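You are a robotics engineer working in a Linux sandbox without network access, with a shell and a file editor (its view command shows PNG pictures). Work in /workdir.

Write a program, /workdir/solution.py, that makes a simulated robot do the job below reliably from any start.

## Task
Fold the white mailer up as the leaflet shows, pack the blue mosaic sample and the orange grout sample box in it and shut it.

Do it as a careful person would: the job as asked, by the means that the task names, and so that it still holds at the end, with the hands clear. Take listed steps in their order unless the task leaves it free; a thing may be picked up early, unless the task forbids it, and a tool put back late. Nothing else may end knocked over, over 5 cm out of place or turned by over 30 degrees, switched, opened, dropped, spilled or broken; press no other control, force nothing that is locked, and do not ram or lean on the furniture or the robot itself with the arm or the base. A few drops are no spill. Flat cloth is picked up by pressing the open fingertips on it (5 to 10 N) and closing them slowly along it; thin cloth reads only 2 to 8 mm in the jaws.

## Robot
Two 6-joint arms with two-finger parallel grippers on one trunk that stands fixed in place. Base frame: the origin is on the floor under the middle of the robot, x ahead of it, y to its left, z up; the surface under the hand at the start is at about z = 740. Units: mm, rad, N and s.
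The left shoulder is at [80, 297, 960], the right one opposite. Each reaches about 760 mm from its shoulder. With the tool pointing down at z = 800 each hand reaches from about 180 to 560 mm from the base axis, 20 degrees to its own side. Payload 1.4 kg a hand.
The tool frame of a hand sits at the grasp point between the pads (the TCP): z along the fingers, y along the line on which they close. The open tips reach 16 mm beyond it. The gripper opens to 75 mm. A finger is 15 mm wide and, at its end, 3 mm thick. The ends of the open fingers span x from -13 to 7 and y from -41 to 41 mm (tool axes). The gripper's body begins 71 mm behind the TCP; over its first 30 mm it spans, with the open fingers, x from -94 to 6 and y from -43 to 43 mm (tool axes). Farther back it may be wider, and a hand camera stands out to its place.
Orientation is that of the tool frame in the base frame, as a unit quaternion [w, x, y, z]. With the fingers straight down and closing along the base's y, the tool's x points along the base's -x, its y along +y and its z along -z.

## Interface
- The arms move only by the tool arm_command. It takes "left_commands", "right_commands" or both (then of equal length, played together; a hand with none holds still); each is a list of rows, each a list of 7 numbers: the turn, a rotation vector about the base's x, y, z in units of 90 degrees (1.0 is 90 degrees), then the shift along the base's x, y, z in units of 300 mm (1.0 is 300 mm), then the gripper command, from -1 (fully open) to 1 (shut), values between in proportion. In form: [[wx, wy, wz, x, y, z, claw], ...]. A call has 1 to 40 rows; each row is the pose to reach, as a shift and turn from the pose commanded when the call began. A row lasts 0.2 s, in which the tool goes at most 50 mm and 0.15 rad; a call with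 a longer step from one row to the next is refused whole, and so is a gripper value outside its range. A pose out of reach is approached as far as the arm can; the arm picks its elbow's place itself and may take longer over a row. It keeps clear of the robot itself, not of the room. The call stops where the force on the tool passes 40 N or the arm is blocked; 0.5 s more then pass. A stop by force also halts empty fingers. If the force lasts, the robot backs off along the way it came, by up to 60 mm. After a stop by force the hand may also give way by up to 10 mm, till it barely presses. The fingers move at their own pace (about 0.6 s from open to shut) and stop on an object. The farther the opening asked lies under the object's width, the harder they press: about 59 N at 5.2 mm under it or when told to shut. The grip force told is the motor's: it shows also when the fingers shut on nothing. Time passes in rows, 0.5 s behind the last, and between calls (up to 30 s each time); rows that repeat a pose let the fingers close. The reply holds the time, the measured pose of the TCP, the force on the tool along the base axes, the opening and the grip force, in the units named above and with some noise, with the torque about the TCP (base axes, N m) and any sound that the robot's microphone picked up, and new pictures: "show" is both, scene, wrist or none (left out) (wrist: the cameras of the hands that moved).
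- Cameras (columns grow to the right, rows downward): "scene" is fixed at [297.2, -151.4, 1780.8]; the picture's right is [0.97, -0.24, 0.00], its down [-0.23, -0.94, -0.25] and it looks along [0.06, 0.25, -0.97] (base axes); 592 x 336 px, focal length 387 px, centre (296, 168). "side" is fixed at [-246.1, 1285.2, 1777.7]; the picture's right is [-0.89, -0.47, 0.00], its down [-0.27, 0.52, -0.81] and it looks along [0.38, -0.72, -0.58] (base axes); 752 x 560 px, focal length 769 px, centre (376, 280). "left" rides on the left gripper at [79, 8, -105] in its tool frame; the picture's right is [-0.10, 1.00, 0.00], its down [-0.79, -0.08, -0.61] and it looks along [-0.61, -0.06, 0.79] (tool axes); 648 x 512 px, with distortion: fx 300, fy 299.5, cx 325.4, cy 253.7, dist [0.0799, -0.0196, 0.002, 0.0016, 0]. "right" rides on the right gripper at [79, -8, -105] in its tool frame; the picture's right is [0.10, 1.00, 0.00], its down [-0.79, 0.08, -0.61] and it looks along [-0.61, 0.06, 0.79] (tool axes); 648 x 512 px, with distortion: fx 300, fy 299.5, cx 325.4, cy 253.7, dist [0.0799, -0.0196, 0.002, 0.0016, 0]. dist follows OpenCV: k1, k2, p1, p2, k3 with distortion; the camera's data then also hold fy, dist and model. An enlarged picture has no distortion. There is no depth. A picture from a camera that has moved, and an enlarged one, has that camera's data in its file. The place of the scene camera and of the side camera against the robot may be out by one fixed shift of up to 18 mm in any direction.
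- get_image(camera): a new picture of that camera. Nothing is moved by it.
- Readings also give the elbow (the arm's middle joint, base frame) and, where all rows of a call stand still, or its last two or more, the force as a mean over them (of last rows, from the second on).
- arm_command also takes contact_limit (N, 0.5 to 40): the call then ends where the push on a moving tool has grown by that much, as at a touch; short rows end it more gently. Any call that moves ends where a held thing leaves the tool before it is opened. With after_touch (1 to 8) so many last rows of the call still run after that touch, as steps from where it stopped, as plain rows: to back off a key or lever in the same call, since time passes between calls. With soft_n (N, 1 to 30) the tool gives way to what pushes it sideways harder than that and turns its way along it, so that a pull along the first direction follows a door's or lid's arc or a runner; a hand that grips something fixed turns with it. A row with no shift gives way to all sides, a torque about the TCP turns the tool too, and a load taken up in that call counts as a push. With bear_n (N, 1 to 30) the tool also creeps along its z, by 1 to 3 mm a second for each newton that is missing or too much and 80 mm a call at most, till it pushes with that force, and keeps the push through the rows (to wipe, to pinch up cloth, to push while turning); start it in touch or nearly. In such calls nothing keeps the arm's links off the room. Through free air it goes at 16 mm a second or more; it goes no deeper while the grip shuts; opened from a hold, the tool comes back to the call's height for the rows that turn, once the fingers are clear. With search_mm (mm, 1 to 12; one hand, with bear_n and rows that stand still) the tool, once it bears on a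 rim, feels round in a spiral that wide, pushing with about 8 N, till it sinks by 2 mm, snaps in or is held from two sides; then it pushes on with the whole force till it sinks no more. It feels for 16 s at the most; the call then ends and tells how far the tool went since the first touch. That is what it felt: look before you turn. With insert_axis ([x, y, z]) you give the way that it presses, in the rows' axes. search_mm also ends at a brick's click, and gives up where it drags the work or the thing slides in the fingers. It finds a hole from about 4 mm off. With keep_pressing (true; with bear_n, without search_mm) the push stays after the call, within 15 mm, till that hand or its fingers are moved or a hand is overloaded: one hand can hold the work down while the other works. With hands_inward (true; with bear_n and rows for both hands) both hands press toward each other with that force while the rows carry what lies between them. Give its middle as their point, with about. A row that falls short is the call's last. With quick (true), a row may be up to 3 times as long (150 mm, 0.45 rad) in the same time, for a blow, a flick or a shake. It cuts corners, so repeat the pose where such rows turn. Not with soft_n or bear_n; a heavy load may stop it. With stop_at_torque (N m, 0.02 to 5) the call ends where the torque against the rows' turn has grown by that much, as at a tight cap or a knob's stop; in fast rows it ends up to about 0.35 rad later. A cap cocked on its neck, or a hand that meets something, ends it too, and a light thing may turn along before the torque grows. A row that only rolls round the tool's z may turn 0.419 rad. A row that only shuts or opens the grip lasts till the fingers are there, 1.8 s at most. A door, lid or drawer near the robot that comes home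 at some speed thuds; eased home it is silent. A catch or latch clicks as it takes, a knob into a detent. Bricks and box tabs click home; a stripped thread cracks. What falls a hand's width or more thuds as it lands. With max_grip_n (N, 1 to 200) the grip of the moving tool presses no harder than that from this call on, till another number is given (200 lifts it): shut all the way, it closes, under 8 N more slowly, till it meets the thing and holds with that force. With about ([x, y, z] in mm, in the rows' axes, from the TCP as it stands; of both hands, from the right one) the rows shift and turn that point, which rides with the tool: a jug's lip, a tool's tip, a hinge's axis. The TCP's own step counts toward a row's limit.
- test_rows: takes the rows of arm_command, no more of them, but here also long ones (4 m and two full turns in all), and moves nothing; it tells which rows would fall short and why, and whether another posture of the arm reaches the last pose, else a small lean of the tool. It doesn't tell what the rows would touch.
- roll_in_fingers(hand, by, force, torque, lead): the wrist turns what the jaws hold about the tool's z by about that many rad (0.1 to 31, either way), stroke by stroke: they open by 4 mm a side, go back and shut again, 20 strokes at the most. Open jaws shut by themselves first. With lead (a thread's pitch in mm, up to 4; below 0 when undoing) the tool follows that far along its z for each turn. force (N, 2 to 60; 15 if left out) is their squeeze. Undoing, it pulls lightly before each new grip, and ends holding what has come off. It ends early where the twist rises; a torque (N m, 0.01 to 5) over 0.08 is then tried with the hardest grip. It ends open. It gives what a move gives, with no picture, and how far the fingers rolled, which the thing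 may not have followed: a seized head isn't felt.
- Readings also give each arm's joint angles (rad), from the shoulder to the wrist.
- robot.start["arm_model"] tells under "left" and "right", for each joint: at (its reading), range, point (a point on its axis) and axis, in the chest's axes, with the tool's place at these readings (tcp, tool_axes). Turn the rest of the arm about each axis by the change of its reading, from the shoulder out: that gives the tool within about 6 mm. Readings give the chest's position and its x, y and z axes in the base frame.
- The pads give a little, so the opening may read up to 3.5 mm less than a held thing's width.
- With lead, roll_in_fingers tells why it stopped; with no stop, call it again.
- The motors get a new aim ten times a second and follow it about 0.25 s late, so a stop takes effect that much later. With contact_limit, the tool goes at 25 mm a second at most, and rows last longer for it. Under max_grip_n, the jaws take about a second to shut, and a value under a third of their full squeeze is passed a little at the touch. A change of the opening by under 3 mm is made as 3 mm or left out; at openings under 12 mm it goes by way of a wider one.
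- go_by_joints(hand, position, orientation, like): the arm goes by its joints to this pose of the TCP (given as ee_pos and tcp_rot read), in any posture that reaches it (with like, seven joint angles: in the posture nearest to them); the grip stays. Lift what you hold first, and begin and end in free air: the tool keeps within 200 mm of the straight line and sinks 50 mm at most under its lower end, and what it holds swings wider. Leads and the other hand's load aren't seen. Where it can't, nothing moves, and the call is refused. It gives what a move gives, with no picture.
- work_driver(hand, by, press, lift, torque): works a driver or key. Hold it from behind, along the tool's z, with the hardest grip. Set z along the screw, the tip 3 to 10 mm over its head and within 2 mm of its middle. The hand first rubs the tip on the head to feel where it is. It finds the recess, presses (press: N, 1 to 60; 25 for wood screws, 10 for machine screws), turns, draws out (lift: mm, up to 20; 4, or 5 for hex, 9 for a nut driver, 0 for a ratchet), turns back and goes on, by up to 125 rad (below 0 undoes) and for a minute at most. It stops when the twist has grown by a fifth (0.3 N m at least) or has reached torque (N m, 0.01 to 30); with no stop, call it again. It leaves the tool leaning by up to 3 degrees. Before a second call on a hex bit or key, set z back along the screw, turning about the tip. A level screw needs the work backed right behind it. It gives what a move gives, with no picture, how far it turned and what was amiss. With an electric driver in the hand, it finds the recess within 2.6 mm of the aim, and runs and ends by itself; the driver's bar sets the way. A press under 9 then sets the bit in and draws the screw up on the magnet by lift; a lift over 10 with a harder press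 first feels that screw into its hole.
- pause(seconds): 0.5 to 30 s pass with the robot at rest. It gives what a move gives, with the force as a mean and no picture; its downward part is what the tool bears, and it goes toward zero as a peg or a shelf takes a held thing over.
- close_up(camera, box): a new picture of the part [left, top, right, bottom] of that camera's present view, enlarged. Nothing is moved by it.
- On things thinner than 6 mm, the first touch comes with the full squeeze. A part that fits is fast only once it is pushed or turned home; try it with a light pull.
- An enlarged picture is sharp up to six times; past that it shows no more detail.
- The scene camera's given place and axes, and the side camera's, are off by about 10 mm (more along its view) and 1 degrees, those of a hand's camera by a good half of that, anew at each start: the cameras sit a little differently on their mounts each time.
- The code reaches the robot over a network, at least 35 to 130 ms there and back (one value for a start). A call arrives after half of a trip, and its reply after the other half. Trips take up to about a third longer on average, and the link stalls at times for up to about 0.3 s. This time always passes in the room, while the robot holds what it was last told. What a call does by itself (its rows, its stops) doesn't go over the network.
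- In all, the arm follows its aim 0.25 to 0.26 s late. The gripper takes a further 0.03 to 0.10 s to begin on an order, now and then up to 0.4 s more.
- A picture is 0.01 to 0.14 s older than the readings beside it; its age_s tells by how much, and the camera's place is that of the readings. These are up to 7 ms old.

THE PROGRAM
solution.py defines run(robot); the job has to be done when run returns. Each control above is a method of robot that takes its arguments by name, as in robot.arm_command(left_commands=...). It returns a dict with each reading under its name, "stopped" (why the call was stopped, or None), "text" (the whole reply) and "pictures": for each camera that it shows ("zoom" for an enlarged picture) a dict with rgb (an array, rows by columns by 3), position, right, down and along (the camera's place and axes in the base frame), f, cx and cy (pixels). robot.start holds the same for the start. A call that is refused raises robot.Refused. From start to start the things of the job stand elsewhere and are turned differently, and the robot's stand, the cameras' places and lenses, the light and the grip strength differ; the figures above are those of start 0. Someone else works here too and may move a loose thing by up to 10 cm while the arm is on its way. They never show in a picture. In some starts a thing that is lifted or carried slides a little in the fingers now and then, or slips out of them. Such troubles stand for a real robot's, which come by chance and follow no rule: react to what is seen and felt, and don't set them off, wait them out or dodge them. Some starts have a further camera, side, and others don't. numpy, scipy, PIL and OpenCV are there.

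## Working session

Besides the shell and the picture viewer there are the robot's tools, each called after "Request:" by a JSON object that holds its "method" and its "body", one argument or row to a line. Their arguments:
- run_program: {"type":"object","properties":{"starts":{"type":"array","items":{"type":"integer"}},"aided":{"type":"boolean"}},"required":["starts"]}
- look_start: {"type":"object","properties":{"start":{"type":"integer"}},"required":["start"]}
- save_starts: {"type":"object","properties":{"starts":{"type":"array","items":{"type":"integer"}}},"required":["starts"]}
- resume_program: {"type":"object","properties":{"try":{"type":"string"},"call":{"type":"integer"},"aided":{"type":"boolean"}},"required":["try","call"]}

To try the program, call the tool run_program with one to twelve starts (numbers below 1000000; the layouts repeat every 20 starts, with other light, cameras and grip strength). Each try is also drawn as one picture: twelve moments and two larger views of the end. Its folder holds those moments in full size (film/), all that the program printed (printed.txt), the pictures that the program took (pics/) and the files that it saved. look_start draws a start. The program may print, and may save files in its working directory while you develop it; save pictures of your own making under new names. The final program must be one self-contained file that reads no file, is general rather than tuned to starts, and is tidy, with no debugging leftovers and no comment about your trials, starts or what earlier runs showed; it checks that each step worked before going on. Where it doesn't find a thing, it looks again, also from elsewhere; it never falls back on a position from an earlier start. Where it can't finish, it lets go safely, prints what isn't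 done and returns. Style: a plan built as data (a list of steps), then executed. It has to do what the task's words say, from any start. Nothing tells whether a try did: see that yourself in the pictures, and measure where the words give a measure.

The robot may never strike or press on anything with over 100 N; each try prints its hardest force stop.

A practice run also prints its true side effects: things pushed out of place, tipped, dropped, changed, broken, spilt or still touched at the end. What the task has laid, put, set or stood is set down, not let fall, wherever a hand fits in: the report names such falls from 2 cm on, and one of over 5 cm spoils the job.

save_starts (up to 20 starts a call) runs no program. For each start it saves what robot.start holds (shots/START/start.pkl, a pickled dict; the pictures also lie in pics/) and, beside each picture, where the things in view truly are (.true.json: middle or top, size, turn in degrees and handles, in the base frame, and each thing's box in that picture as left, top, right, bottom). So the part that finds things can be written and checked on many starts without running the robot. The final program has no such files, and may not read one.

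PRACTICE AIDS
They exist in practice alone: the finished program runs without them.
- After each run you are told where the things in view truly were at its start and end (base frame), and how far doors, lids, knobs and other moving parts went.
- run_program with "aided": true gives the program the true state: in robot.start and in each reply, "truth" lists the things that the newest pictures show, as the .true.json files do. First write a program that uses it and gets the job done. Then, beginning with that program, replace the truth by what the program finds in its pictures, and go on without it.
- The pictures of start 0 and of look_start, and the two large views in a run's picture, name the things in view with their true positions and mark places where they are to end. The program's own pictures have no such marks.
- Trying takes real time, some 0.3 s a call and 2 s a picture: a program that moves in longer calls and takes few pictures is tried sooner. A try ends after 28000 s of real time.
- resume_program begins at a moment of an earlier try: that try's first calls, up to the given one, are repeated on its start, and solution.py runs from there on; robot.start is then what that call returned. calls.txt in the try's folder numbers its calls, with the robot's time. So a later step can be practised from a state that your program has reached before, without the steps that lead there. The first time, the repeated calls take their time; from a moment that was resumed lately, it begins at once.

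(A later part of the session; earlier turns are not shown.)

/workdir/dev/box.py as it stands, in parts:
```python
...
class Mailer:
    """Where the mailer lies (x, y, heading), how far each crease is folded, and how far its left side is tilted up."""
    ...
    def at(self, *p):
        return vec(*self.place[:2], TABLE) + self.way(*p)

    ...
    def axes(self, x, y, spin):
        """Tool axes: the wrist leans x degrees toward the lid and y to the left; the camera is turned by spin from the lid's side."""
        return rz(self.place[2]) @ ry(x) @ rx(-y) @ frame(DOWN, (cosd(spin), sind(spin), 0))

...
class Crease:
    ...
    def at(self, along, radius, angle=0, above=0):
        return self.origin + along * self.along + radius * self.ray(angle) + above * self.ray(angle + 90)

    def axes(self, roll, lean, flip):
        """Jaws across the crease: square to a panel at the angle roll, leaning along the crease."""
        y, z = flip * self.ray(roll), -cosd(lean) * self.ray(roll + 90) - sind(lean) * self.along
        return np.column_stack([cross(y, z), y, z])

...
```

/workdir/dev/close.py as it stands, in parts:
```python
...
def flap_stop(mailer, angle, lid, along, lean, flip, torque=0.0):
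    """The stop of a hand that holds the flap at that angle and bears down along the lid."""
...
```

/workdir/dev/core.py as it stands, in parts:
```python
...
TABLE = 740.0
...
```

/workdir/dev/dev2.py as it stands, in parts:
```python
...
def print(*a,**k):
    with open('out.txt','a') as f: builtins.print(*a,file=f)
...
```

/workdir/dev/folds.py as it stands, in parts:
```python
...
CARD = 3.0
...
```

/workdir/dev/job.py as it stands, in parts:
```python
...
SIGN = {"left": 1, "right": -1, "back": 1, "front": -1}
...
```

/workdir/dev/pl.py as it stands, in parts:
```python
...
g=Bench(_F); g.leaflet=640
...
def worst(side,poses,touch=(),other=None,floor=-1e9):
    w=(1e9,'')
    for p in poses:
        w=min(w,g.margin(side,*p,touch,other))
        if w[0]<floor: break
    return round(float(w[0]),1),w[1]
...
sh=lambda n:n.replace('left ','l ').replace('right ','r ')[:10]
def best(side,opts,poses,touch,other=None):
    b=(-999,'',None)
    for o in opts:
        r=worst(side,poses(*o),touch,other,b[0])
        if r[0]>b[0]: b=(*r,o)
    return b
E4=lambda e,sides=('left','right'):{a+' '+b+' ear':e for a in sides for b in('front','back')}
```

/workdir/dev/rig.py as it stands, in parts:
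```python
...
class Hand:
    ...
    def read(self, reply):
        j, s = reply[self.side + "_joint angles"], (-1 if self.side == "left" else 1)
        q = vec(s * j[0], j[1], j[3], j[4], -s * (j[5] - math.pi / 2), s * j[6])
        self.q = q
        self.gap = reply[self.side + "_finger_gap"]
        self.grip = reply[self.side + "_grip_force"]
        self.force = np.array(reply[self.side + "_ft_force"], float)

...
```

```bash
cd /workdir/dev; cat folds.py
```

```text
# ---------------------------------------------------------------- folding

FLIPS = (1, -1)
CARD = 3.0
PIN = 12.0


def jaw(crease, roll, inner, gap):
    """The middle of the fingertips when the one on the crease's inner side stands at inner."""
    return inner + crease.ray(roll) * gap / 2


def pinch_ear(bench, wall):
    """Lifts the wall's left ear off the table: one fingertip pins the card, the other bears on the ear's edge."""
    side, name, along, slant, top = "left", "left %s ear" % wall, 90 * SIGN[wall], -2.5, 34
    hand, crease = bench.hands[side], Crease(bench.mailer, name)
    lean, flip = bench.choose(side, product((0, -10, 10, -20, 20), FLIPS), lambda lean, flip: [
        (jaw(crease, a, crease.at(along, -3, 0, 3), 66), crease.axes(a, lean, flip), 66, bench.mailer) for a in (slant, top)], PANELS)

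    def stop(inner, roll, gap, jaws=None, pin=0.0, rest=0.0, pull=0.0):
        half = crease.ray(roll) * gap / 2
        return inner + half, crease.axes(roll, lean, flip), jaws, wrench((-half, pin * DOWN), (half, rest * DOWN - pull * crease.out))

    def inner():
        return hand.pose()[0] - crease.ray(slant) * hand.gap / 2

    bench.fly(side, *stop(crease.at(along, -3, 0, 45), slant, 66)[:2], 66)
    bench.go(side, stop(crease.at(along, -3, 0, 9), slant, 66))
    bench.settle(side, within=0.8)
    if not bench.touch(side, DOWN, 15, 4):
        raise Trouble("the blank was not felt")
    bench.go(side, stop(inner(), slant, 66, None, 22, 3))
    while hand.grip < 2 and hand.jaws > 55:
        bench.go(side, (None, None, hand.jaws - 3.2), rest=3)
    bench.go(side, (None, None, None, stop(inner(), slant, 62, None, 24, 2, 6)[3]))
    if hand.grip < 10:
        bench.go(side, (None, None, hand.jaws - 3.2), rest=3)
    bench.note("squeeze", side)
    pivot = inner()
    bench.go(side, *[stop(pivot, a, hand.gap, None, 22, -0.5, 6) for a in range(1, top + 1, 3)], turn=1.6)
    bench.note("rolled", side)
    bench.wait(3)
    bench.let_go(side, WIDE, 40 * crease.ray(top + 60))
    bench.look({name: 17})
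    if bench.mailer.angles[name] < 9:
        raise Trouble("the ear did not come up")


def raise_wall(bench, wall, top, place):
    """Takes the raised ear by its edges and turns the wall up with it; on the way the blank slides to place."""
    side, along, slant, start = "left", 127, -3.0, bench.mailer
    hand, far = bench.hands[side], max(0, place[0] - start.place[0]) * (wall == "back")
    carry = 22 + far / 7
    share = [(slant, 0), (12, 0), (22, 0.3 if far > 40 else 0), (carry + 1, 1), (top, 1)]
    course = [(a, np.interp(a, *zip(*share))) for a in np.arange(slant, 22, 4)]
    course += [(np.interp(t, [s for _, s in share[2:4]], [22, carry + 1]), t) for t in np.linspace(share[2][1], 1, 8)]
    course += [(a, 1) for a in np.linspace(carry + 1, top, 8)[1:]]

    def stage(roll, t):
        mailer = start.but({wall: roll - slant}, place=start.place + t * (place - start.place))
        return Crease(mailer, wall), mailer

    def poses(lean, flip):
        for roll, t in course[::-4]:
            crease, mailer = stage(roll, t)
            yield crease.at(along, 33, roll - slant, 3), crease.axes(roll, lean, flip), 56, mailer

    lean, flip = bench.choose(side, product((0, 10, -10, 20, -20), FLIPS), poses, (wall, "left %s ear" % wall, "left outer", "left wing"))
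    crease = Crease(start, wall)
    R = crease.axes(slant, lean, flip)
    bench.fly(side, crease.at(along, 32, 0, 55), R, 70)
    bench.go(side, (crease.at(along, 32, 0, 9), R))
    bench.settle(side)
    if not bench.touch(side, DOWN, 15, 4):
        raise Trouble("the blank was not felt")
    height = crease.locate(hand.pose()[0])[2]
    bench.go(side, (crease.at(along, 32.5, 0, height), R, 0, 3 * DOWN), rest=3, max_grip_n=50)
    bench.note("edge grip", side)
    if not 51 < hand.gap < 58:
        raise Trouble("the ear is not between the fingers")
    _, radius, height = crease.locate(hand.pose()[0])
    stops = []
    for roll, t in course[1:]:
        crease, _ = stage(roll, t)
        stops.append((crease.at(along, radius, roll - slant, height), crease.axes(roll, lean, flip), None,
                      wrench((-30 * crease.ray(roll), (1.5 + 4 * max(0, roll - carry) / 40) * DOWN))))
    bench.go(side, *stops, step=8, turn=3)
    bench.settle(side, within=2)
    bench.note("raised", side)
    bench.mailer = stage(top, 1)[1]
    bench.look(moved=12)
    if bench.mailer.angles[wall] < 0.8 * top:
        raise Trouble("the %s wall did not come up" % wall)


def pin_floor(bench):
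    """Holds the floor down with the left hand's fingertips."""
    side, mailer = "left", bench.mailer
    spot = mailer.at(-25, 10, CARD)
    option = bench.choose(side, product((-25, -15, -35), (15, 30), (180, 225)), lambda *option: [
        (spot, mailer.axes(*option), 0, mailer.but({"back": a})) for a in (mailer.angles["back"], 108)], ("floor",))
    bench.fly(side, spot + 40 * UP, mailer.axes(*option), 0)
    bench.go(side, (spot + 5 * UP,), (spot, None, None, 15 * DOWN), step=20)


def bend_back_wall(bench):
    """Takes the lid by its wing and bends the back wall so far over that it stands upright by itself afterwards."""
    side, hand, now = "right", bench.hands["right"], bench.mailer.angles["back"]
    crease = Crease(bench.mailer, "back")
    along, radius, lean = bench.choose(side, [(-106, 103, -69), (-108, 100, -66), (-108, 110, -72), (-100, 100, -72)], lambda along, radius, lean: [
        (crease.at(along, radius, a), crease.axes(a - 90, lean, -1), CARD, bench.mailer.but({"back": a})) for a in (now, 149)],
        ("lid", "right wing"), 14)
    tip, R = crease.at(along, radius, now), crease.axes(now - 90, lean, -1)
    bench.fly(side, tip - 62 * R[:, 2], R, 34)
    bench.go(side, (tip,), step=20)
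    bench.settle(side)
    bench.go(side, (None, None, 0), rest=3, max_grip_n=200)
    bench.note("wing grip", side)
    if hand.gap < 1:
        raise Trouble("the wing is not between the fingers")
    along, *way = crease.locate(hand.pose()[0])
    radius = math.hypot(*way)
    bench.let_go("left", WIDE, 50 * unit(0.25 * UP - bench.hands["left"].pose()[1][:, 2]))
    pin_floor(bench)
    bench.look(moved=15)
    crease = Crease(bench.mailer, "back")

    def stop(angle, torque, lid=0):
        hinge, across = crease.at(-90, 63, angle), torque / 63
        tip = crease.at(along, 63, angle) + (radius - 63) * crease.ray(angle + lid)
        down = np.interp(angle, (70, 95, 110, 130, 150), (1, 6, 2 * across, 0.9 * across, 0.45 * across))
        return tip, crease.axes(angle + lid - 90, lean, -1), None, wrench((hinge - tip, across * crease.ray(angle + 90) - down * crease.ray(angle)))

    def bending(angle):
        return 1.75 * angle + 75 + 38 * max(0, angle - 136)

    for a in (62, 75, 90, 104):
        bench.go(side, stop(a, bending(a)), step=10, turn=4)
    bench.let_go("left", 0, bench.mailer.way(-50, 130, 60))
    bench.park("left")
    for a in (115, 127, 138, 144, 149):
        bench.go(side, stop(a, bending(a)), step=10, turn=4)
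    bench.wait(6)
    bench.truth("held", ["scene"])
    bench.go(side, *[stop(a, 4.4 * (a - 88), -5 * (a < 95)) for a in range(140, 89, -10)], step=10, turn=4)
    bench.note("back", side); bench.truth("", ["scene"])
    bench.let_go(side, 30, -62 * hand.pose()[1][:, 2])
    bench.look({"back": 87, "lid": -4})


def take_wall(bench, side):
    """Takes the front wall by its faces; the other hand then lets go."""
    hand, mailer, s = bench.hands[side], bench.mailer, SIGN[side]
    crease, now = Crease(mailer, "front"), mailer.angles["front"]
    options = product((66, 72, 60), (15, 20, 10), (-1,)) if side == "left" else product((-68, -62), (-40, -30, -50), FLIPS)
    along, lean, flip = bench.choose(side, options, lambda along, lean, flip: [
        (crease.at(along, 36, a) - back * crease.axes(a - 90, lean, flip)[:, 2], crease.axes(a - 90, lean, flip), jaws, mailer.but({"front": a}))
        for a, jaws, back in [(now, 28, 0), (now, 28, 50), (90, CARD, 0)]], ("front", "right front ear"), 11)
    tip, R = crease.at(along, 36, now), crease.axes(now - 90, lean, flip)
    bench.fly(side, tip - 50 * R[:, 2], R, 28)
    bench.go(side, (tip,), step=20)
    bench.settle(side)
    bench.go(side, (None, None, 0), rest=3, max_grip_n=50)
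    bench.note("face grip", side)
    if hand.gap < 1:
        raise Trouble("the front wall is not between the fingers")
    tip, R = hand.goal = hand.pose()
    now = crease.angle_of(R[:, 1] * np.sign(R[:, 1] @ crease.ray(now + 90))) - 90
    shift = -(tip - crease.origin) @ crease.ray(now + 90) / sind(now)
    bench.mailer = mailer.but({"front": now}, place=mailer.place + shift * crease.out * (1, 1, 0))
    bench.carry(side, "front")
    bench.go(side, bench.holding(bench.mailer, 3))
    helper = bench.hands[OTHER[side]]
    bench.let_go(helper.side, min(helper.gap + 20, WIDE), 50 * unit(0.25 * UP - helper.pose()[1][:, 2]))
    bench.note("taken %.0f shift %.1f" % (now, shift), side)


def slide(bench, place, angle=None):
    """Slides the floor to place while the held front wall turns to that angle; then bears down so that the floor stays there."""
    side, start = bench.held[0], bench.feel()
    hand, first = bench.hands[side], start.angles["front"]
    stages = [start.but({"front": first + t * ((angle or first) - first)}, place=start.place + t * (place - start.place)) for t in np.linspace(0, 1, 9)]
    bench.go(side, *[bench.holding(stage, 3) for stage in stages], step=12, turn=4)
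    bench.settle(side, within=2)
    for _ in range(3):
        height = hand.pose()[0][2]
        hand.goal, hand.way = (hand.pose()[0], hand.goal[1]), np.zeros(6)
        bench.go(side, (None, None, None, bench.holding(stages[-1], PIN)[3]))
        if hand.pose()[0][2] > height - 1.5:
            break
    hand.goal = hand.pose()[0], hand.goal[1]
    bench.feel()
    bench.carry(*bench.held[:2])
    bench.note("pinned", side)


def tip_on(mailer, name, along, radius, R):
    """Where the shut fingertips stand when they touch the panel's outer face there."""
    crease, angle = Crease(mailer, name), mailer.angles[name]
    way, balls = crease.ray(angle + 90), fingers(0)
    balls = balls[balls[:, 2] > -5]
    return crease.at(along, radius, angle, -CARD / 2) - way * (balls[:, :3] @ R.T @ way + balls[:, 3]).max()


def folding(mailer, name, lever):
    """The force that folds the panel on, at that distance from its crease."""
    crease, angle = Crease(mailer, name), mailer.angles[name]
    return crease.ray(angle + 90) * crease.stiffness * (0.4 * max(angle, 0) + 17) / lever


EAR_LEANS = {"left back ear": {0: (-10, 32, 247), 105: (-15, 30, 247), 150: (-42, 30, 247)},
             "left front ear": {0: (12, 30, 265)},
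             "right back ear": {0: (5, -58, 190), 105: (-45, -45, 135), 145: (-45, -30, 112)},
             "right front ear": {0: (-25, -45, 270), 105: (0, -45, 247), 145: (0, -32, 228)}}


def fold_ear(bench, side, wall):
    """Pushes an ear in by its foot, so far that it springs back only to square."""
    mailer, name = bench.feel(), "%s %s ear" % (side, wall)
    first, leans = mailer.angles[name], EAR_LEANS[name]

    def stop(angle, *change):
        stage = mailer.but({name: angle})
        R = mailer.axes(*[np.interp(angle, list(leans), lean) + c for lean, c in zip(zip(*leans.values()), change)])
        height = np.interp(angle, (0, 95, 150), (17, 27, 14))
        return tip_on(stage, name, SIGN[wall] * (64 + height), 42, R), R, 0, folding(stage, name, 42), stage

    def entry(*change):
        tip, R = stop(first, *change)[:2]
        tip = tip - 11 * Crease(mailer, name).ray(first + 90)
        return tip - 50 * R[:, 2], tip, R

    angles = [first + 10, 35, 60, 85, 105, 122, 138, 150, 155]
    change = bench.choose(side, product((0, 7, -7), (0, 7, -7), (0, 12, -12)), lambda *change: [
        (tip, R, 0, stage) for tip, R, _, _, stage in (stop(a, *change) for a in angles[::-1])]
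        + [(tip, entry(*change)[2], 0, mailer) for tip in entry(*change)[:2]], (name,), 14)
    above, behind, R = entry(*change)
    bench.fly(side, above, R, 0)
    bench.go(side, (behind,), step=20, rest=0)
    bench.track(side, [stop(a, *change)[:4] for a in angles], 2, step=12)
    bench.truth("ear", ["scene"])
    bench.wait(5)
    bench.go(side, *[(*stop(a, *change)[:3], NO_PUSH) for a in (135, 115, 95)], step=12, rest=0)
    bench.let_go(side, 0, -75 * stop(95, *change)[1][:, 2])
    bench.look({name: 91})
    if bench.mailer.angles[name] < 72:
        raise Trouble("the %s does not stay in" % name)


def stand_back_wall(bench):
    """Presses the left back ear down by its top edge, which draws the back wall upright."""
    side, name, mailer = "left", "left back ear", bench.feel()
    first, last = (Crease(mailer.but({"back": a}), name).at(123, 28, mailer.angles[name]) for a in (mailer.angles["back"], 93))
    R = mailer.axes(*bench.choose(side, product((-20, -27), (0, 8), (270, 260)), lambda *option: [
        (last, mailer.axes(*option), 0, mailer.but({"back": 93}))], (name,), 14))
    bench.fly(side, first + 25 * UP, R, 0)
    bench.go(side, (first + 4 * UP,), step=20)
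    bench.settle(side)
    bench.go(side, (first, None, None, DOWN), (last, None, None, mailer.way(-1.2, 0, -3)), step=4, rest=2)
    bench.note("stood", side); bench.truth("stood", ["scene"])
    bench.let_go(side, 0, mailer.way(-12, 0, 40))
    bench.look({"back": 89})
    if bench.mailer.angles["back"] < 84:
        raise Trouble("the back wall does not stand upright")


def roll_side(bench, side):
    """Gets under the tilted side and sweeps it up; then one finger backs the outer wall and the other rolls the inner wall in."""
    holder, hand, s = OTHER[side], bench.hands[side], SIGN[side]
    parts = outer, top, inner, *_ = [side + " " + name for name in ("outer", "top", "inner", "front ear", "back ear")]

    def stop(rise, curl, along, lean, flip):
        share = np.interp(curl, (0, 24, 111, 158, 180), (0, 12, 99, 99, 67))
        stage = bench.mailer.but({outer: rise, top: share, inner: curl - share}, tilt=0)
        crease = Crease(stage, outer)
        upper = Crease(stage, inner).at(along, np.interp(curl, (100, 150), (41, 47)), curl - share, -3.5)
        if curl < 50:
            roll, gap, backing = -56, np.interp(rise, (30, 80), (0, 70)), 0
            force = unit(folding(stage, inner, 1)) * np.linalg.norm(folding(stage, outer, 100))
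        else:
            _, out, up = crease.locate(upper)
            roll = np.interp(curl, (125, 155, 180), (0, 9, 5)) - math.degrees(math.atan2(max(0, up - 38), 3 - out))
            gap = (3 - out) / cosd(roll) + max(0, sind(roll)) * (64 - up) - CARD
            force = unit(folding(stage, inner, 1)) * np.interp(curl, (50, 110, 160), (1.8, 3.3, 3.8))
            backing = np.interp(curl, (50, 140), (1.5, 3.5))
        half = crease.ray(roll) * (gap + CARD) / 2
        return upper + half, crease.axes(roll, lean, flip), gap, wrench((-half, force), (half, -backing * crease.out)), stage

    def entry(along, lean, flip):
        crease = Crease(flat, outer)
        return [(crease.at(along, out, 0, up), crease.axes(-56, lean, flip), 0) for out, up in ((160, 60), (140, 37), (99, 35))]

    course = [(rise, 0.3 * rise) for rise in (28, 41, 54, 66, 78, 90)] + [(90, curl) for curl in (40, 55, 70, 85, 100, 115, 130, 145, 158)]
    flat = bench.feel()
    bench.go(holder, bench.holding(flat), bench.holding(flat.but(tilt=13 * s)), step=5, turn=2)
    bench.settle(holder)
    flat = bench.feel()
    option = bench.choose(side, product((-8, -2), (-29, -33, -36), (s,)), lambda *option: [(*pose, flat) for pose in entry(*option)] + [
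        (tip, R, gap, stage) for tip, R, gap, _, stage in (stop(*key, *option) for key in course[::-2])], parts, 14)
    bench.mailer = flat.but(tilt=13 * s)
    bench.fly(side, *entry(*option)[0])
    bench.go(side, *entry(*option)[1:], step=12, rest=0)
    bench.truth("under", ["scene"])
    bench.mailer = flat
    bench.move({holder: [bench.holding(flat), bench.holding(flat, PIN)], side: [(None, None, None, UP)]}, step=5, turn=2)
    bench.feel()
    bench.track(side, [stop(*key, *option)[:4] for key in course], 2, step=12)
    tip, R, _, _, stage = stop(90, 180, *option)
    bench.go(side, (tip, R, 0, NO_PUSH), step=20, rest=5, max_grip_n=20)
    bench.note("closed", side); bench.truth("closed", ["scene"])
    if hand.gap > 11.5:
        bench.go(side, (None, None, 0), rest=3, max_grip_n=200)
    bench.mailer = stage.but({top: 69, inner: 111})
    if hand.gap > 11.5:
        raise Trouble("the %s inner wall is not down" % side)


def seat_side(bench, side):
    """Presses the rolled wall down with the palm, while the jaws keep its tabs over their slots, till both click."""
    hand, wanted = bench.hands[side], bench.clicks + 2
    crease = Crease(bench.mailer, side + " outer")
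    R = crease.axes(0, -47, SIGN[side])

    def press(height, force, jaws=None):
        tip = crease.at(16, crease.locate(hand.pose()[0])[1], 0, height)
        bench.go(side, (tip, R, jaws, wrench((-55 * crease.along, force * DOWN))), step=10, turn=4, rest=2)
        bench.note("press %d" % force, side); bench.truth("", ["scene"])

    for _ in range(3):
        bench.go(side, (None, None, 15, NO_PUSH), max_grip_n=200)
        press(25, 0)
        bench.go(side, (None, None, 0), rest=6, max_grip_n=6)
        for force in (9, 14, 19):
            press(16, force)
        height = crease.locate(hand.pose()[0])[2]
        for force in (18, 23, 27, 31):
            if bench.clicks < wanted:
                press(height - 1, force, 16)
        press(height, 2)
        if bench.clicks >= wanted:
            bench.mailer = bench.mailer.but({side + " top": 88, side + " inner": 92})
            return
    raise Trouble("the %s tabs do not click" % side)


def hold_side(bench, side):
    """Leaves the mailer to the hand that has just rolled that side; the other hand lets go."""
    hand, helper = bench.hands[side], bench.hands[OTHER[side]]
    crease = Crease(bench.mailer, side + " outer")
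    bench.go(side, (crease.at(-6, crease.locate(hand.pose()[0])[1], 0, 23), crease.axes(0, -29, SIGN[side]), 15, NO_PUSH), step=10, turn=4, max_grip_n=200)
    bench.go(side, (None, None, 0), rest=3)
    bench.let_go(helper.side, 28, 75 * unit(0.5 * UP - helper.pose()[1][:, 2]))
    bench.anchor(side)
    tip, R = hand.goal
    across = R[:, 1] * np.sign(R[:, 1] @ bench.mailer.way(0, 1, 0))
    heading = math.degrees(math.atan2(-across[0], across[1]))
    foot = rz(heading) @ vec(bench.mailer.locate(tip)[0], SIGN[side] * 99.6, 0)
    bench.mailer = bench.mailer.but(place=(*(tip - foot)[:2], heading))
    bench.carry(side, side + " outer")
    bench.note("holds", side); bench.truth("holds", ["scene"])
```

```bash
cd /workdir/dev; cat dev2.py x1.py dry2.py mk2.sh pl.py; sed -n '/^def fold_flap/,/^def leave_flap/p' ../runs/069_start3/solution.py; cat oc.sh
```

```text
import pickle, base64, zlib, builtins, traceback
np.set_printoptions(precision=1,suppress=True,linewidth=190)
def print(*a,**k):
    with open('out.txt','a') as f: builtins.print(*a,file=f)
KEYS={'front wall':'front','back wall':'back','lid':'lid','tuck flap':'flap','lid flap':'flap','flap':'flap'}
for _s in('left','right'): KEYS.update({_s+' front ear':_s+' front ear',_s+' back ear':_s+' back ear',_s+' outer wall':_s+' outer',_s+' wall top':_s+' top',_s+' inner wall':_s+' inner',_s+' lid wing':_s+' wing'})
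def short(angles): return ' '.join(''.join(w[0] for w in k.split()).upper()+('l' if k=='flap' else '')+'=%.1f'%v for k,v in sorted(angles.items()) if abs(v)>2)
class Dev(BASE if 'BASE' in globals() else Bench):
    n=0; pics=False; clicks=0
    def call(s,name,**a):
        r=Rig.call(s,name,**a); s.n+=1
        if name in('arm_command','pause'):
            odd=[l for l in r['text'].split('\n') if l and not l.startswith(('left_','right_','t:','chest','left joints','right joints','stops so far'))]
            if odd: print('TEXT',s.n,odd,r['stopped'],r['left_ft_force'],r['right_ft_force'])
        return r
    def choose(s,side,*a,**k):
        o=Bench.choose(s,side,*a,**k); print('   choose',side,'%.0f'%s.chosen[0],s.chosen[1:]); return o
    def note(s,tag,side):
        x=s.hands[side]; p,R=x.pose(); B=rz(s.mailer.place[2])
        print(s.n,'  ',tag,side[0],'tip',B.T@(p-s.mailer.at(0,0,0)),'err',B.T@(p-x.goal[0]),'rot',np.degrees(B.T@rotvec(R@x.goal[1].T)),'F',B.T@x.felt(),'gap',x.gap,'grip',x.grip)
    verbose=False
    def peek(s,tag,side):
        if s.verbose: s.note(tag,side); s.truth('',['scene'])
    def zoom(s,cam,P,mm):
        c=s.views[cam]; Q=(P-c['position'])@axes_of(c); u,v=project(c,Q); H,W=c['shape'][:2]; b=min(H/2,c['f']*mm/Q[2]/2); a=b*W/H
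        u=np.clip(u,a,W-a); v=np.clip(v,b,H-b)
        return s.call('close_up',camera=cam,box=[int(u-a),int(v-b),int(u+a),int(v+b)])
    def truth(s,tag='',cams=None,mm=430):
        if 'MOCK' in globals(): return
        T={}; s.shots={}
        for cam in cams or list(s.views):
            r=s.zoom(cam,s.mailer.at(30,0,70),mm); T.update({t['name']:t for t in r.get('truth',[])}); s.shots[cam]=r['pictures'].get('zoom')
        ang={KEYS.get(n[13:],n):t['now'] for n,t in T.items() if 'now' in t}; m=T.get('white mailer'); place=None; s.T=T
        if m:
            place=vec(*m['centre'][:2],m['yaw']+90); f=Mailer((0,0,0),{**s.mailer.angles,**ang}).frames(); A=[];Bs=[]
            for n,t in T.items():
                k=KEYS.get(n[13:]); mid={'front':(-95.4,0),'back':(95.5,0),'lid':(189,0),'outer':(0,134.5),'top':(0,169.5),'inner':(0,204)}.get(k and k.split()[-1])
                if mid and abs(ang.get(k,0))<3: A.append((f[k][0]@vec(mid[0],mid[1]*(-1 if 'right' in k else 1),1.5)+f[k][1])[:2]); Bs.append(t['centre'][:2])
            if len(A)>=2:
                A=np.array(A+[(0,0)]); Bs=np.array(Bs+[m['centre'][:2]]); a=A-A.mean(0); b=Bs-Bs.mean(0); yaw=np.degrees(np.arctan2((a[:,0]*b[:,1]-a[:,1]*b[:,0]).sum(),(a*b).sum()))
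                if abs(yaw-place[2])<1: place[2]=yaw
            if not hasattr(s,'bias'): s.bias=s.mailer.place-place; s.pivot=place[:2].copy()
            place=vec(*s.toframe(vec(*place[:2],0))[:2],place[2]+s.bias[2])
        print(s.n,'t=%.0f'%s.reply.get('t',0),tag,'box',place,'off',None if m is None else (place-s.mailer.place,m['centre'][2],m['tilt']),short(ang))
        return place,ang
    def toframe(s,p):
        o=vec(*getattr(s,'pivot',(397,145)),0); return o+vec(*s.bias[:2],0)+rz(s.bias[2])@(vec(*p)-o)
    def look(s,expect=(),moved=4):
        s.mailer=s.mailer.but(expect)
        if 'MOCK' in globals(): return
        prior=s.mailer; place,ang=s.truth('look',list(s.views))
        s.mailer=s.mailer.but(ang,place=s.mailer.place if place is None else place)
        s.spot()
        if getattr(s,'held',None): s.carry(*s.held[:2])
        for h in s.hands: s.shots[h]=s.call('get_image',camera=h)['pictures'][h]
        pickle.dump(dict(shots=s.shots,prior=(prior.place,prior.angles),true=(s.mailer.place,s.mailer.angles),expect=dict(expect),bias=s.bias,hands={h:dict(x.__dict__) for h,x in s.hands.items()},T=s.T),open('look_%03d.pkl'%s.n,'wb'))
    def spot(s):
        if 'MOCK' in globals():
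            T={t['name']:t for t in s.robot.start['truth']}; s.samples={n:(vec(*T[n]['centre'][:2],752),T[n]['yaw']) for n in SAMPLES}; return
        if not hasattr(s,'samples'): s.samples={}
        for n,k in SAMPLES.items():
            if n in s.T:
                t=s.T[n]; s.samples[n]=(s.toframe(t['centre'])-k['size'][2]/2*UP,t['yaw']+s.bias[2]); p=s.mailer.locate(s.samples[n][0])
                if abs(p[1])<130: print('    ',n,p,'%.0f'%(s.samples[n][1]-s.mailer.place[2]),t.get('tilt'))
    def save(s,tag):
        d={k:v for k,v in s.__dict__.items() if k not in('robot','reply','hands','shots','T','dice','mailer')}; d['hands']={h:dict(x.__dict__) for h,x in s.hands.items()}; d['mailer']=(s.mailer.place,s.mailer.angles)
        pickle.dump(d,open('state_%s.pkl'%tag,'wb')); print('SAVED',tag,'call',s.n)
def dev(robot):
    if 'STATE' in globals():
        g=Dev.__new__(Dev); d=pickle.loads(zlib.decompress(base64.b64decode(STATE))); g.__dict__.update(d); g.robot=robot; g.reply=robot.start; g.dice=np.random.default_rng(0); g.mailer=Mailer(*d['mailer'])
        for h,v in d['hands'].items():
            x=Hand.__new__(Hand); x.__dict__.update(v); g.hands[h]=x
        if 'MOCK' not in globals():
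            was={h:x.q for h,x in g.hands.items()}; g.wait(0.5)
            off=max(np.abs(x.q-was[h]).max() for h,x in g.hands.items()); print('resume off %.3f'%off); assert off<0.04
        return g
    g=Dev(robot)
    g.views={k:{**{a:b for a,b in v.items() if a!='rgb'},'shape':v['rgb'].shape} for k,v in g.views.items()}
    T={t['name']:t for t in robot.start['truth']}; m=T['white mailer']; place=vec(*m['centre'][:2],m['yaw']+90); g.mailer=Mailer(place)
    g.leaflet=max(g.mailer.at(309,y,0)[0] for y in(-80,80))+10
    g.board=vec(*np.mean([T[n]['centre'][:2] for n in('blue mosaic sample','orange grout sample box')],0),772)
    if 'MOCK' in globals():
        g.samples={n:(vec(*T[n]['centre'][:2],752),T[n]['yaw']) for n in SAMPLES}; g.park('right'); return g
    rng=np.random.default_rng(1); shots={h:[] for h in SHOULDER}; DN=np.diag([-1.,1,-1])
    for h,o in (('right','left'),('left','right')):
        g.park(o); x=g.hands[h]
        while len(shots[h])<8:
            p=g.mailer.at(rng.uniform(-90,90),rng.uniform(-130,130),rng.uniform(60,120))
            R=rz(np.degrees(np.arctan2(*(p-SHOULDER[h])[1::-1])))@ry(rng.uniform(-40,25))@rx(rng.uniform(-35,35))@rz(rng.uniform(-100,100))@DN
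            cam=p+R@vec(79,0,-121); al=R@vec(-0.61,0,0.79)
            if al[2]>-0.65 or g.margin(h,p,R,75,g.mailer)[0]<15: continue
            hit=rz(-g.mailer.place[2])@(cam+al*(740-cam[2])/al[2]-g.mailer.at(0,0,0))
            if abs(hit[1])>150 or not -90<hit[0]<200: continue
            g.fly(h,p,R,75,show='wrist'); sh=shot_of(x,g.reply['pictures'][h],g.mailer.place)
            if sh: shots[h].append(sh); g.mailer.place=adjust(g,{k:v for k,v in shots.items() if v},g.mailer.place)
            else: print('no fit')
        print(h,'%.2f'%x.misfit,x.error[:6]*1e3,x.error[6:9],g.mailer.place)
    g.look(); g.save('cal')
    return g
def run(robot):
    g=dev(robot)
    try: exp(g)
    except Exception as e: print(traceback.format_exc()[-500:])
def exp(g):
    g.verbose=True; take_flap(g,'right'); fold_flap(g); g.save('l')
    g.verbose=False; fold_wing(g,'left'); g.save('m')
    take_flap(g,'left'); fold_wing(g,'right'); leave_flap(g); g.save('n')
    g.verbose=True; pin_wall(g,'left'); shut_lid(g); release(g,'left'); g.look(); g.wait(10); g.look(); g.save('q')
# dry run of solution.py on an ideal robot. dry2.py [-v] [-d] [layout numbers]  (-d draws /tmp/m.png at each note)
import sys,os,importlib.util,numpy as np,time,pickle,json,glob
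D='/tmp/dry%d'%os.getpid(); os.makedirs(D,exist_ok=True); os.chdir(D)
sp=importlib.util.spec_from_file_location('solution','/workdir/solution.py'); S=importlib.util.module_from_spec(sp); sp.loader.exec_module(S); S.MOCK=True
exec(open('/workdir/dev/draw.py').read(),S.__dict__)
class Fake:
    start={}
    def __getattr__(s,n): return lambda **k: {'text':'','stopped':None,'pictures':{}}
class Any(float):
    __lt__=__gt__=__le__=__ge__=lambda s,o: s.ok
def send(g,aims,**o):
    g.n+=1; n=max(map(len,aims.values())); last={s:h.aim for s,h in g.hands.items()}; wp=wh=99; g.secs=getattr(g,'secs',0)+.6
    for k in range(n):
        nxt={s:(aims[s][min(k,len(aims[s])-1)][0] if s in aims else last[s]) for s in last}
        g.secs+=.2*max(S.rows_between(s,last[s],nxt[s]) for s in aims)
        m=1+int(max(np.abs(nxt[s]-last[s]).max() for s in last)/0.08)
        for t in np.arange(1,m+1)/m:
            B={s:S.arm_balls(s,last[s]+t*(nxt[s]-last[s]),g.hands[s].gap) for s in last}; a,b=B.values()
            wp=min(wp,min((S.block_distance(B[s][:,:3],(-100,-450,795),(160,450,860))-B[s][:,3]).min() for s in aims))
            wh=min(wh,(S.cdist(a[:,:3],b[:,:3])-a[:,None,3]-b[None,:,3]).min())
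        last=nxt
    if wp<15 or wh<12: S.print('!! call',g.n,'platform %.0f hands %.0f'%(wp,wh))
    for s,a in aims.items():
        h=g.hands[s]; h.aim,h.jaws=a[-1]; h.gap=max(h.jaws,0); h.q=h.posture(*h.goal); h.aim=h.q.copy(); h.grip=12
        if h.jaws<=0:
            who=[f.function for f in __import__('inspect').stack(0)]; h.gap=next((v for k,v in S.MOCKGAP.items() if k in who),0); h.grip=50
S.Dev.clicks=property(lambda s:2*s.n,lambda s,v:0)
def touch(g,side,way,far,*a,**k):
    h=g.hands[side]; g.move({side:[(h.goal[0]+way*min(far,6),None)]}); return True
S.Rig.send=send; S.Rig.touch=touch
if not hasattr(S,'MOCKGAP'): S.MOCKGAP={}
S.MOCKGAP={'raise_wall':55,'take_wall':2.5,'slide':2.5,'pin':2.5,'hold_back':2.5,'roll_side':9,'pack':48,'take_flap':2.5,'shift':9,'hold_side':9,'bend_back_wall':2.5,**S.MOCKGAP}
ims=[]; note=S.Dev.note
def note2(g,tag,side):
    if '-v' in sys.argv: note(g,tag,side)
    if '-d' in sys.argv: ims.append(S.draw(g.mailer,{s:(h.q,h.gap) for s,h in g.hands.items()},*getattr(S,'VIEW',(150,28)),size=380,text=tag))
S.Dev.note=note2
for n in [int(a) for a in sys.argv[1:] if a[0]!='-'] or [3]:
    if os.path.exists('out.txt'): os.remove('out.txt')
    F=Fake(); F.start=pickle.load(open(f'/workdir/shots/{n}/start.pkl','rb'))
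    F.start['truth']=[t for f in glob.glob(f'/workdir/shots/{n}/pics/*.true.json') for t in json.load(open(f))['things']]
    if hasattr(S,'STATE'): sys.modules['solution']=S
    t=time.time(); S.run(F); o=open('out.txt').read() if os.path.exists('out.txt') else ''
    if '-v' in sys.argv: print(o)
    else:
        ch=[l.split() for l in o.split('\n') if l.startswith('   choose')]
        print(n,'%.0fs'%(time.time()-t),' '.join(c[2]+(':'+''.join(c[3:5])[2:9].strip("',(") if int(c[2])<8 else '') for c in ch),[l for l in o.split('\n') if l.startswith('!!') or 'Error' in l or 'Trouble:' in l])
if ims: S.sheet(ims[-20:],5 if len(ims)>8 else 4)
#!/bin/bash
# mk2.sh exp.py [state.pkl]
cd /workdir/dev; cat core.py vis.py rig.py calib.py box.py job.py folds.py close.py dev2.py $1 > /workdir/solution.py
if [ -n "$2" ]; then python3 -c "
import sys,base64,zlib,pickle
b=open('$2','rb').read(); print('resume at call',pickle.loads(b)['n'],file=sys.stderr); print('STATE=%r'%base64.b64encode(zlib.compress(b)))" >> /workdir/solution.py; fi
python3 -m py_compile /workdir/solution.py
# offline planning on the current code: exec(open('pl.py').read())
exec(''.join(open('/workdir/dev/'+f).read() for f in('core.py','vis.py','rig.py','calib.py','box.py','job.py','folds.py','close.py','draw.py')))
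import pickle
np.set_printoptions(precision=1,suppress=True,linewidth=200)
class _F: start=pickle.load(open('/workdir/shots/3/start.pkl','rb'))
g=Bench(_F); g.leaflet=640
def bal(side,tip,R,jaws):
    q=g.hands[side].posture(tip,R); return g.balls(side,q,jaws) if slack(q)>=0 else None
def worst(side,poses,touch=(),other=None,floor=-1e9):
    w=(1e9,'')
    for p in poses:
        w=min(w,g.margin(side,*p,touch,other))
        if w[0]<floor: break
    return round(float(w[0]),1),w[1]
def pic(m,arms,az=150,el=28,text='',**k):
    return draw(m,{s:(g.hands[s].posture(t,R),j) for s,(t,R,j) in arms.items()},az,el,text=text,**k)
sh=lambda n:n.replace('left ','l ').replace('right ','r ')[:10]
def best(side,opts,poses,touch,other=None):
    b=(-999,'',None)
    for o in opts:
        r=worst(side,poses(*o),touch,other,b[0])
        if r[0]>b[0]: b=(*r,o)
    return b
E4=lambda e,sides=('left','right'):{a+' '+b+' ear':e for a in sides for b in('front','back')}
def fold_flap(bench):
    """Folds the tuck flap only a little past square, so that it stays springy and holds the lid later."""
    (side, option), mailer = bench.flap_hold, bench.mailer
    spring = Crease(mailer, "flap").stiffness
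    bench.go(side, *[flap_stop(mailer, a, -a / 10, *option, spring * (17 + 0.4 * a))[:4] for a in range(12, 93, 20)], step=12, turn=5)
    bench.wait(6)
    bench.note("flap", side); bench.truth("flap", ["scene"])
    bench.go(side, *[flap_stop(mailer, a, -3, *option, spring * (a - 55))[:4] for a in (75, 55)], step=12, turn=5)
    bench.look({"flap": 55, "lid": -3})
    if bench.mailer.angles["flap"] < 45:
        raise Trouble("the flap does not stay folded")


def leave_flap(bench):
#!/bin/bash
/workdir/dev/o.sh 200 | sed 's/[LR]I=[0-9.]*//g; s/[LR]O=[0-9.]*//g; s/[LR]T=[0-9.]*//g; s/[LR][BF]E=[0-9.]*//g; s/  */ /g; s/t=0//' | grep -v "sample"
```

```bash
cd /workdir/dev; cat > /tmp/s1.py <<'E'
exec(open('/workdir/dev/pl.py').read())
base={**E4(90),'front':90,'back':88,**{s+' outer':90 for s in('left','right')},**{s+' top':88 for s in('left','right')},**{s+' inner':92 for s in('left','right')}}
for place in [(366,98,14),(380,98,0),(400,130,15),(400,200,10),(366,98,30)]:
  m=Mailer(place,base)
  for side in('right','left'):
    s=SIGN[side]
    for flip in(1,-1):
      out=[]
      for lo,hi in((62,116),(62,130),(70,130),(70,140)):
        b=best(side,list(product((s*66,s*74),[s*l for l in(50,60,70,78,86,94)],(flip,),(-3,-12,6))),lambda al,le,fl,lid:[(t,R,CARD,st) for t,R,_,_,st in (flap_stop(m,a,lid,al,le,fl) for a in np.linspace(hi,lo,3))],('flap',))
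        out.append('%d-%d %s %s %s'%(lo,hi,b[0],sh(b[1]),b[2]))
      print(place,side,flip,' | '.join(out))
E
python3 /tmp/s1.py
```

```text
(366, 98, 14) right 1 62-116 -9.1 r wing (-74, -78, 1, -3) | 62-130 -15.1 r wing (-66, -78, 1, -12) | 70-130 -15.1 r wing (-66, -78, 1, -12) | 70-140 -14.8 r wing (-74, -86, 1, -12)
(366, 98, 14) right -1 62-116 8.0 reach (-66, -86, -1, -12) | 62-130 -103.2 reach (-66, -86, -1, -12) | 70-130 -103.2 reach (-66, -86, -1, -12) | 70-140 -109.1 reach (-66, -86, -1, -12)
(366, 98, 14) left 1 62-116 -145.4 reach (66, 86, 1, -12) | 62-130 -163.6 reach (66, 86, 1, -12) | 70-130 -163.6 reach (66, 86, 1, -12) | 70-140 -173.0 reach (66, 86, 1, -12)
(366, 98, 14) left -1 62-116 -110.7 reach (66, 86, -1, -12) | 62-130 -127.3 reach (66, 86, -1, -12) | 70-130 -127.3 reach (66, 86, -1, -12) | 70-140 -138.7 reach (66, 86, -1, -12)
(380, 98, 0) right 1 62-116 -9.1 r wing (-74, -78, 1, -12) | 62-130 -15.1 r wing (-66, -78, 1, -12) | 70-130 -15.1 r wing (-66, -78, 1, -12) | 70-140 -15.5 r wing (-66, -86, 1, -3)
(380, 98, 0) right -1 62-116 11.6 reach (-74, -94, -1, -12) | 62-130 -104.7 reach (-66, -94, -1, -12) | 70-130 -104.7 reach (-66, -94, -1, -12) | 70-140 -113.5 reach (-66, -86, -1, -12)
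(380, 98, 0) left 1 62-116 -159.6 reach (74, 86, 1, 6) | 62-130 -167.7 reach (74, 94, 1, 6) | 70-130 -161.4 reach (74, 94, 1, 6) | 70-140 -161.4 reach (74, 94, 1, 6)
(380, 98, 0) left -1 62-116 -133.2 reach (66, 70, -1, -12) | 62-130 -172.5 reach (66, 70, -1, -12) | 70-130 -172.5 reach (66, 70, -1, -12) | 70-140 -187.7 reach (74, 94, -1, 6)
(400, 130, 15) right 1 62-116 2.9 reach (-66, -50, 1, -12) | 62-130 -9.9 r wing (-74, -70, 1, -12) | 70-130 -9.9 r wing (-74, -70, 1, -12) | 70-140 -14.7 r wing (-74, -86, 1, -12)
(400, 130, 15) right -1 62-116 18.7 r wing (-66, -86, -1, -12) | 62-130 12.7 reach (-74, -86, -1, -12) | 70-130 12.7 reach (-74, -86, -1, -12) | 70-140 5.1 r wing (-74, -86, -1, -12)
(400, 130, 15) left 1 62-116 -138.4 reach (66, 86, 1, -12) | 62-130 -164.1 reach (66, 86, 1, -12) | 70-130 -158.2 reach (74, 94, 1, 6) | 70-140 -158.2 reach (74, 94, 1, 6)
(400, 130, 15) left -1 62-116 -108.3 reach (66, 86, -1, -12) | 62-130 -135.1 reach (66, 86, -1, -12) | 70-130 -135.1 reach (66, 86, -1, -12) | 70-140 -152.9 reach (66, 86, -1, -12)
(400, 200, 10) right 1 62-116 10.3 reach (-74, -50, 1, -12) | 62-130 -5.7 r wing (-74, -60, 1, -12) | 70-130 -5.7 r wing (-74, -60, 1, -12) | 70-140 -14.5 r wing (-74, -70, 1, -12)
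(400, 200, 10) right -1 62-116 23.1 r wing (-74, -86, -1, -12) | 62-130 10.5 reach (-74, -86, -1, -12) | 70-130 10.5 reach (-74, -86, -1, -12) | 70-140 3.3 reach (-66, -78, -1, -12)
(400, 200, 10) left 1 62-116 -148.5 reach (74, 86, 1, 6) | 62-130 -154.6 reach (74, 86, 1, 6) | 70-130 -154.6 reach (74, 86, 1, 6) | 70-140 -160.1 reach (74, 86, 1, 6)
(400, 200, 10) left -1 62-116 -150.0 reach (66, 60, -1, -12) | 62-130 -188.4 reach (66, 94, -1, 6) | 70-130 -186.5 reach (66, 94, -1, 6) | 70-140 -186.5 reach (66, 94, -1, 6)
(366, 98, 30) right 1 62-116 0.8 reach (-66, -50, 1, -12) | 62-130 -115.5 reach (-66, -70, 1, -12) | 70-130 -115.5 reach (-66, -70, 1, -12) | 70-140 -131.9 reach (-66, -70, 1, -12)
(366, 98, 30) right -1 62-116 -110.1 reach (-66, -70, -1, -12) | 62-130 -141.6 reach (-66, -70, -1, -12) | 70-130 -141.6 reach (-66, -70, -1, -12) | 70-140 -156.8 reach (-66, -70, -1, -12)
(366, 98, 30) left 1 62-116 -146.5 reach (66, 94, 1, -12) | 62-130 -144.5 reach (74, 94, 1, -12) | 70-130 -145.0 reach (66, 94, 1, -12) | 70-140 -145.1 reach (66, 94, 1, -12)
(366, 98, 30) left -1 62-116 -126.0 reach (66, 86, -1, -12) | 62-130 -132.7 reach (66, 86, -1, -12) | 70-130 -132.7 reach (66, 86, -1, -12) | 70-140 -135.3 reach (66, 94, -1, 6)
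```

```bash
cd /workdir/dev; cat > /tmp/s2.py <<'E'
exec(open('/workdir/dev/pl.py').read())
g.leaflet=600
base={**E4(90),'front':90,'back':88,**{s+' outer':90 for s in('left','right')},**{s+' top':88 for s in('left','right')},**{s+' inner':92 for s in('left','right')}}
def grasp(foot, heading, lift=0,lean=-25):
    spot = Mailer((*foot[:2], heading))
    return spot.at(-8, 0, foot[2] - TABLE + 6.5 + lift), spot.axes(lean, 0, 180)
for x in (370,400,430):
 for y in (100,130,160):
  for h in (0,8,16):
    m=Mailer((x,y,h),base); goal=m.at(4,35,3)
    pk=worst('right',[(*grasp(p,h,l),50,m) for p,l in ((m.at(-20,-165,12),68),(m.at(-20,35,3),77),(goal,74),(goal,30),(goal,0))],('floor',))
    out=[]
    for lo,hi in((0,116),(0,128)):
        b=best('right',list(product((-66,-74),(-72,-80,-88),(-1,),(-5,-12))),lambda al,le,fl,lid:[(t,R,CARD,st) for t,R,_,_,st in (flap_stop(m,a,lid*a/hi,al,le,fl) for a in np.linspace(hi,lo,4))],('flap',))
        out.append('%d-%d %s %s %s'%(lo,hi,b[0],sh(b[1]),b[2]))
    print((x,y,h),'pack',pk,' | '.join(out))
E
python3 /tmp/s2.py
```

```text
(370, 100, 0) pack (10.5, 'left inner') 0-116 -100.7 reach (-66, -88, -1, -12) | 0-128 -106.1 reach (-66, -88, -1, -12)
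(370, 100, 8) pack (10.4, 'left inner') 0-116 8.4 reach (-66, -88, -1, -12) | 0-128 2.7 reach (-66, -88, -1, -12)
(370, 100, 16) pack (10.3, 'left inner') 0-116 7.5 reach (-66, -88, -1, -12) | 0-128 7.5 reach (-66, -88, -1, -12)
(370, 130, 0) pack (-19.4, 'reach') 0-116 3.9 reach (-66, -88, -1, -12) | 0-128 -101.1 reach (-66, -88, -1, -12)
(370, 130, 8) pack (8.2, 'reach') 0-116 13.0 reach (-66, -88, -1, -12) | 0-128 8.0 reach (-66, -88, -1, -12)
(370, 130, 16) pack (10.3, 'left inner') 0-116 13.0 reach (-66, -88, -1, -5) | 0-128 11.4 reach (-74, -88, -1, -12)
(370, 160, 0) pack (-200.0, 'reach') 0-116 8.9 reach (-66, -88, -1, -12) | 0-128 4.3 reach (-66, -88, -1, -12)
(370, 160, 8) pack (-200.0, 'reach') 0-116 16.9 reach (-74, -88, -1, -12) | 0-128 10.9 reach (-74, -88, -1, -12)
(370, 160, 16) pack (-200.0, 'reach') 0-116 16.7 reach (-74, -88, -1, -5) | 0-128 13.4 reach (-74, -88, -1, -12)
(400, 100, 0) pack (8.7, 'reach') 0-116 7.7 reach (-66, -88, -1, -12) | 0-128 2.7 reach (-66, -88, -1, -12)
(400, 100, 8) pack (10.4, 'left inner') 0-116 16.3 r wing (-66, -88, -1, -12) | 0-128 10.2 reach (-74, -88, -1, -12)
(400, 100, 16) pack (10.2, 'left inner') 0-116 7.7 reach (-66, -80, -1, -12) | 0-128 5.4 reach (-66, -88, -1, -5)
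(400, 130, 0) pack (-200.0, 'reach') 0-116 12.0 reach (-66, -88, -1, -12) | 0-128 7.4 reach (-66, -88, -1, -12)
(400, 130, 8) pack (-200.0, 'reach') 0-116 20.2 reach (-74, -88, -1, -12) | 0-128 12.0 reach (-74, -88, -1, -12)
(400, 130, 16) pack (1.4, 'reach') 0-116 14.2 reach (-66, -80, -1, -12) | 0-128 9.1 reach (-74, -88, -1, -12)
(400, 160, 0) pack (-200.0, 'reach') 0-116 16.4 r wing (-66, -88, -1, -12) | 0-128 9.8 reach (-74, -88, -1, -12)
(400, 160, 8) pack (-200.0, 'reach') 0-116 21.1 r wing (-74, -88, -1, -12) | 0-128 11.2 reach (-74, -88, -1, -12)
(400, 160, 16) pack (-200.0, 'reach') 0-116 20.5 reach (-66, -80, -1, -12) | 0-128 13.7 r wing (-74, -88, -1, -12)
(430, 100, 0) pack (-200.0, 'reach') 0-116 16.2 reach (-66, -88, -1, -12) | 0-128 10.4 reach (-74, -88, -1, -12)
(430, 100, 8) pack (-1.5, 'reach') 0-116 16.0 reach (-66, -88, -1, -5) | 0-128 13.7 r wing (-74, -88, -1, -12)
(430, 100, 16) pack (10.2, 'left inner') 0-116 3.6 reach (-66, -88, -1, -5) | 0-128 3.6 reach (-66, -88, -1, -5)
(430, 130, 0) pack (-200.0, 'reach') 0-116 19.1 reach (-74, -88, -1, -12) | 0-128 10.4 reach (-74, -88, -1, -12)
(430, 130, 8) pack (-200.0, 'reach') 0-116 20.0 reach (-74, -88, -1, -5) | 0-128 12.4 reach (-74, -88, -1, -12)
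(430, 130, 16) pack (-200.0, 'reach') 0-116 8.4 reach (-66, -88, -1, -5) | 0-128 8.0 r wing (-66, -88, -1, -12)
(430, 160, 0) pack (-200.0, 'reach') 0-116 21.2 r wing (-74, -88, -1, -12) | 0-128 10.0 reach (-74, -88, -1, -12)
(430, 160, 8) pack (-200.0, 'reach') 0-116 21.3 reach (-66, -80, -1, -12) | 0-128 11.6 reach (-74, -88, -1, -12)
(430, 160, 16) pack (-200.0, 'reach') 0-116 13.2 reach (-66, -88, -1, -5) | 0-128 11.8 reach (-74, -88, -1, -12)
```

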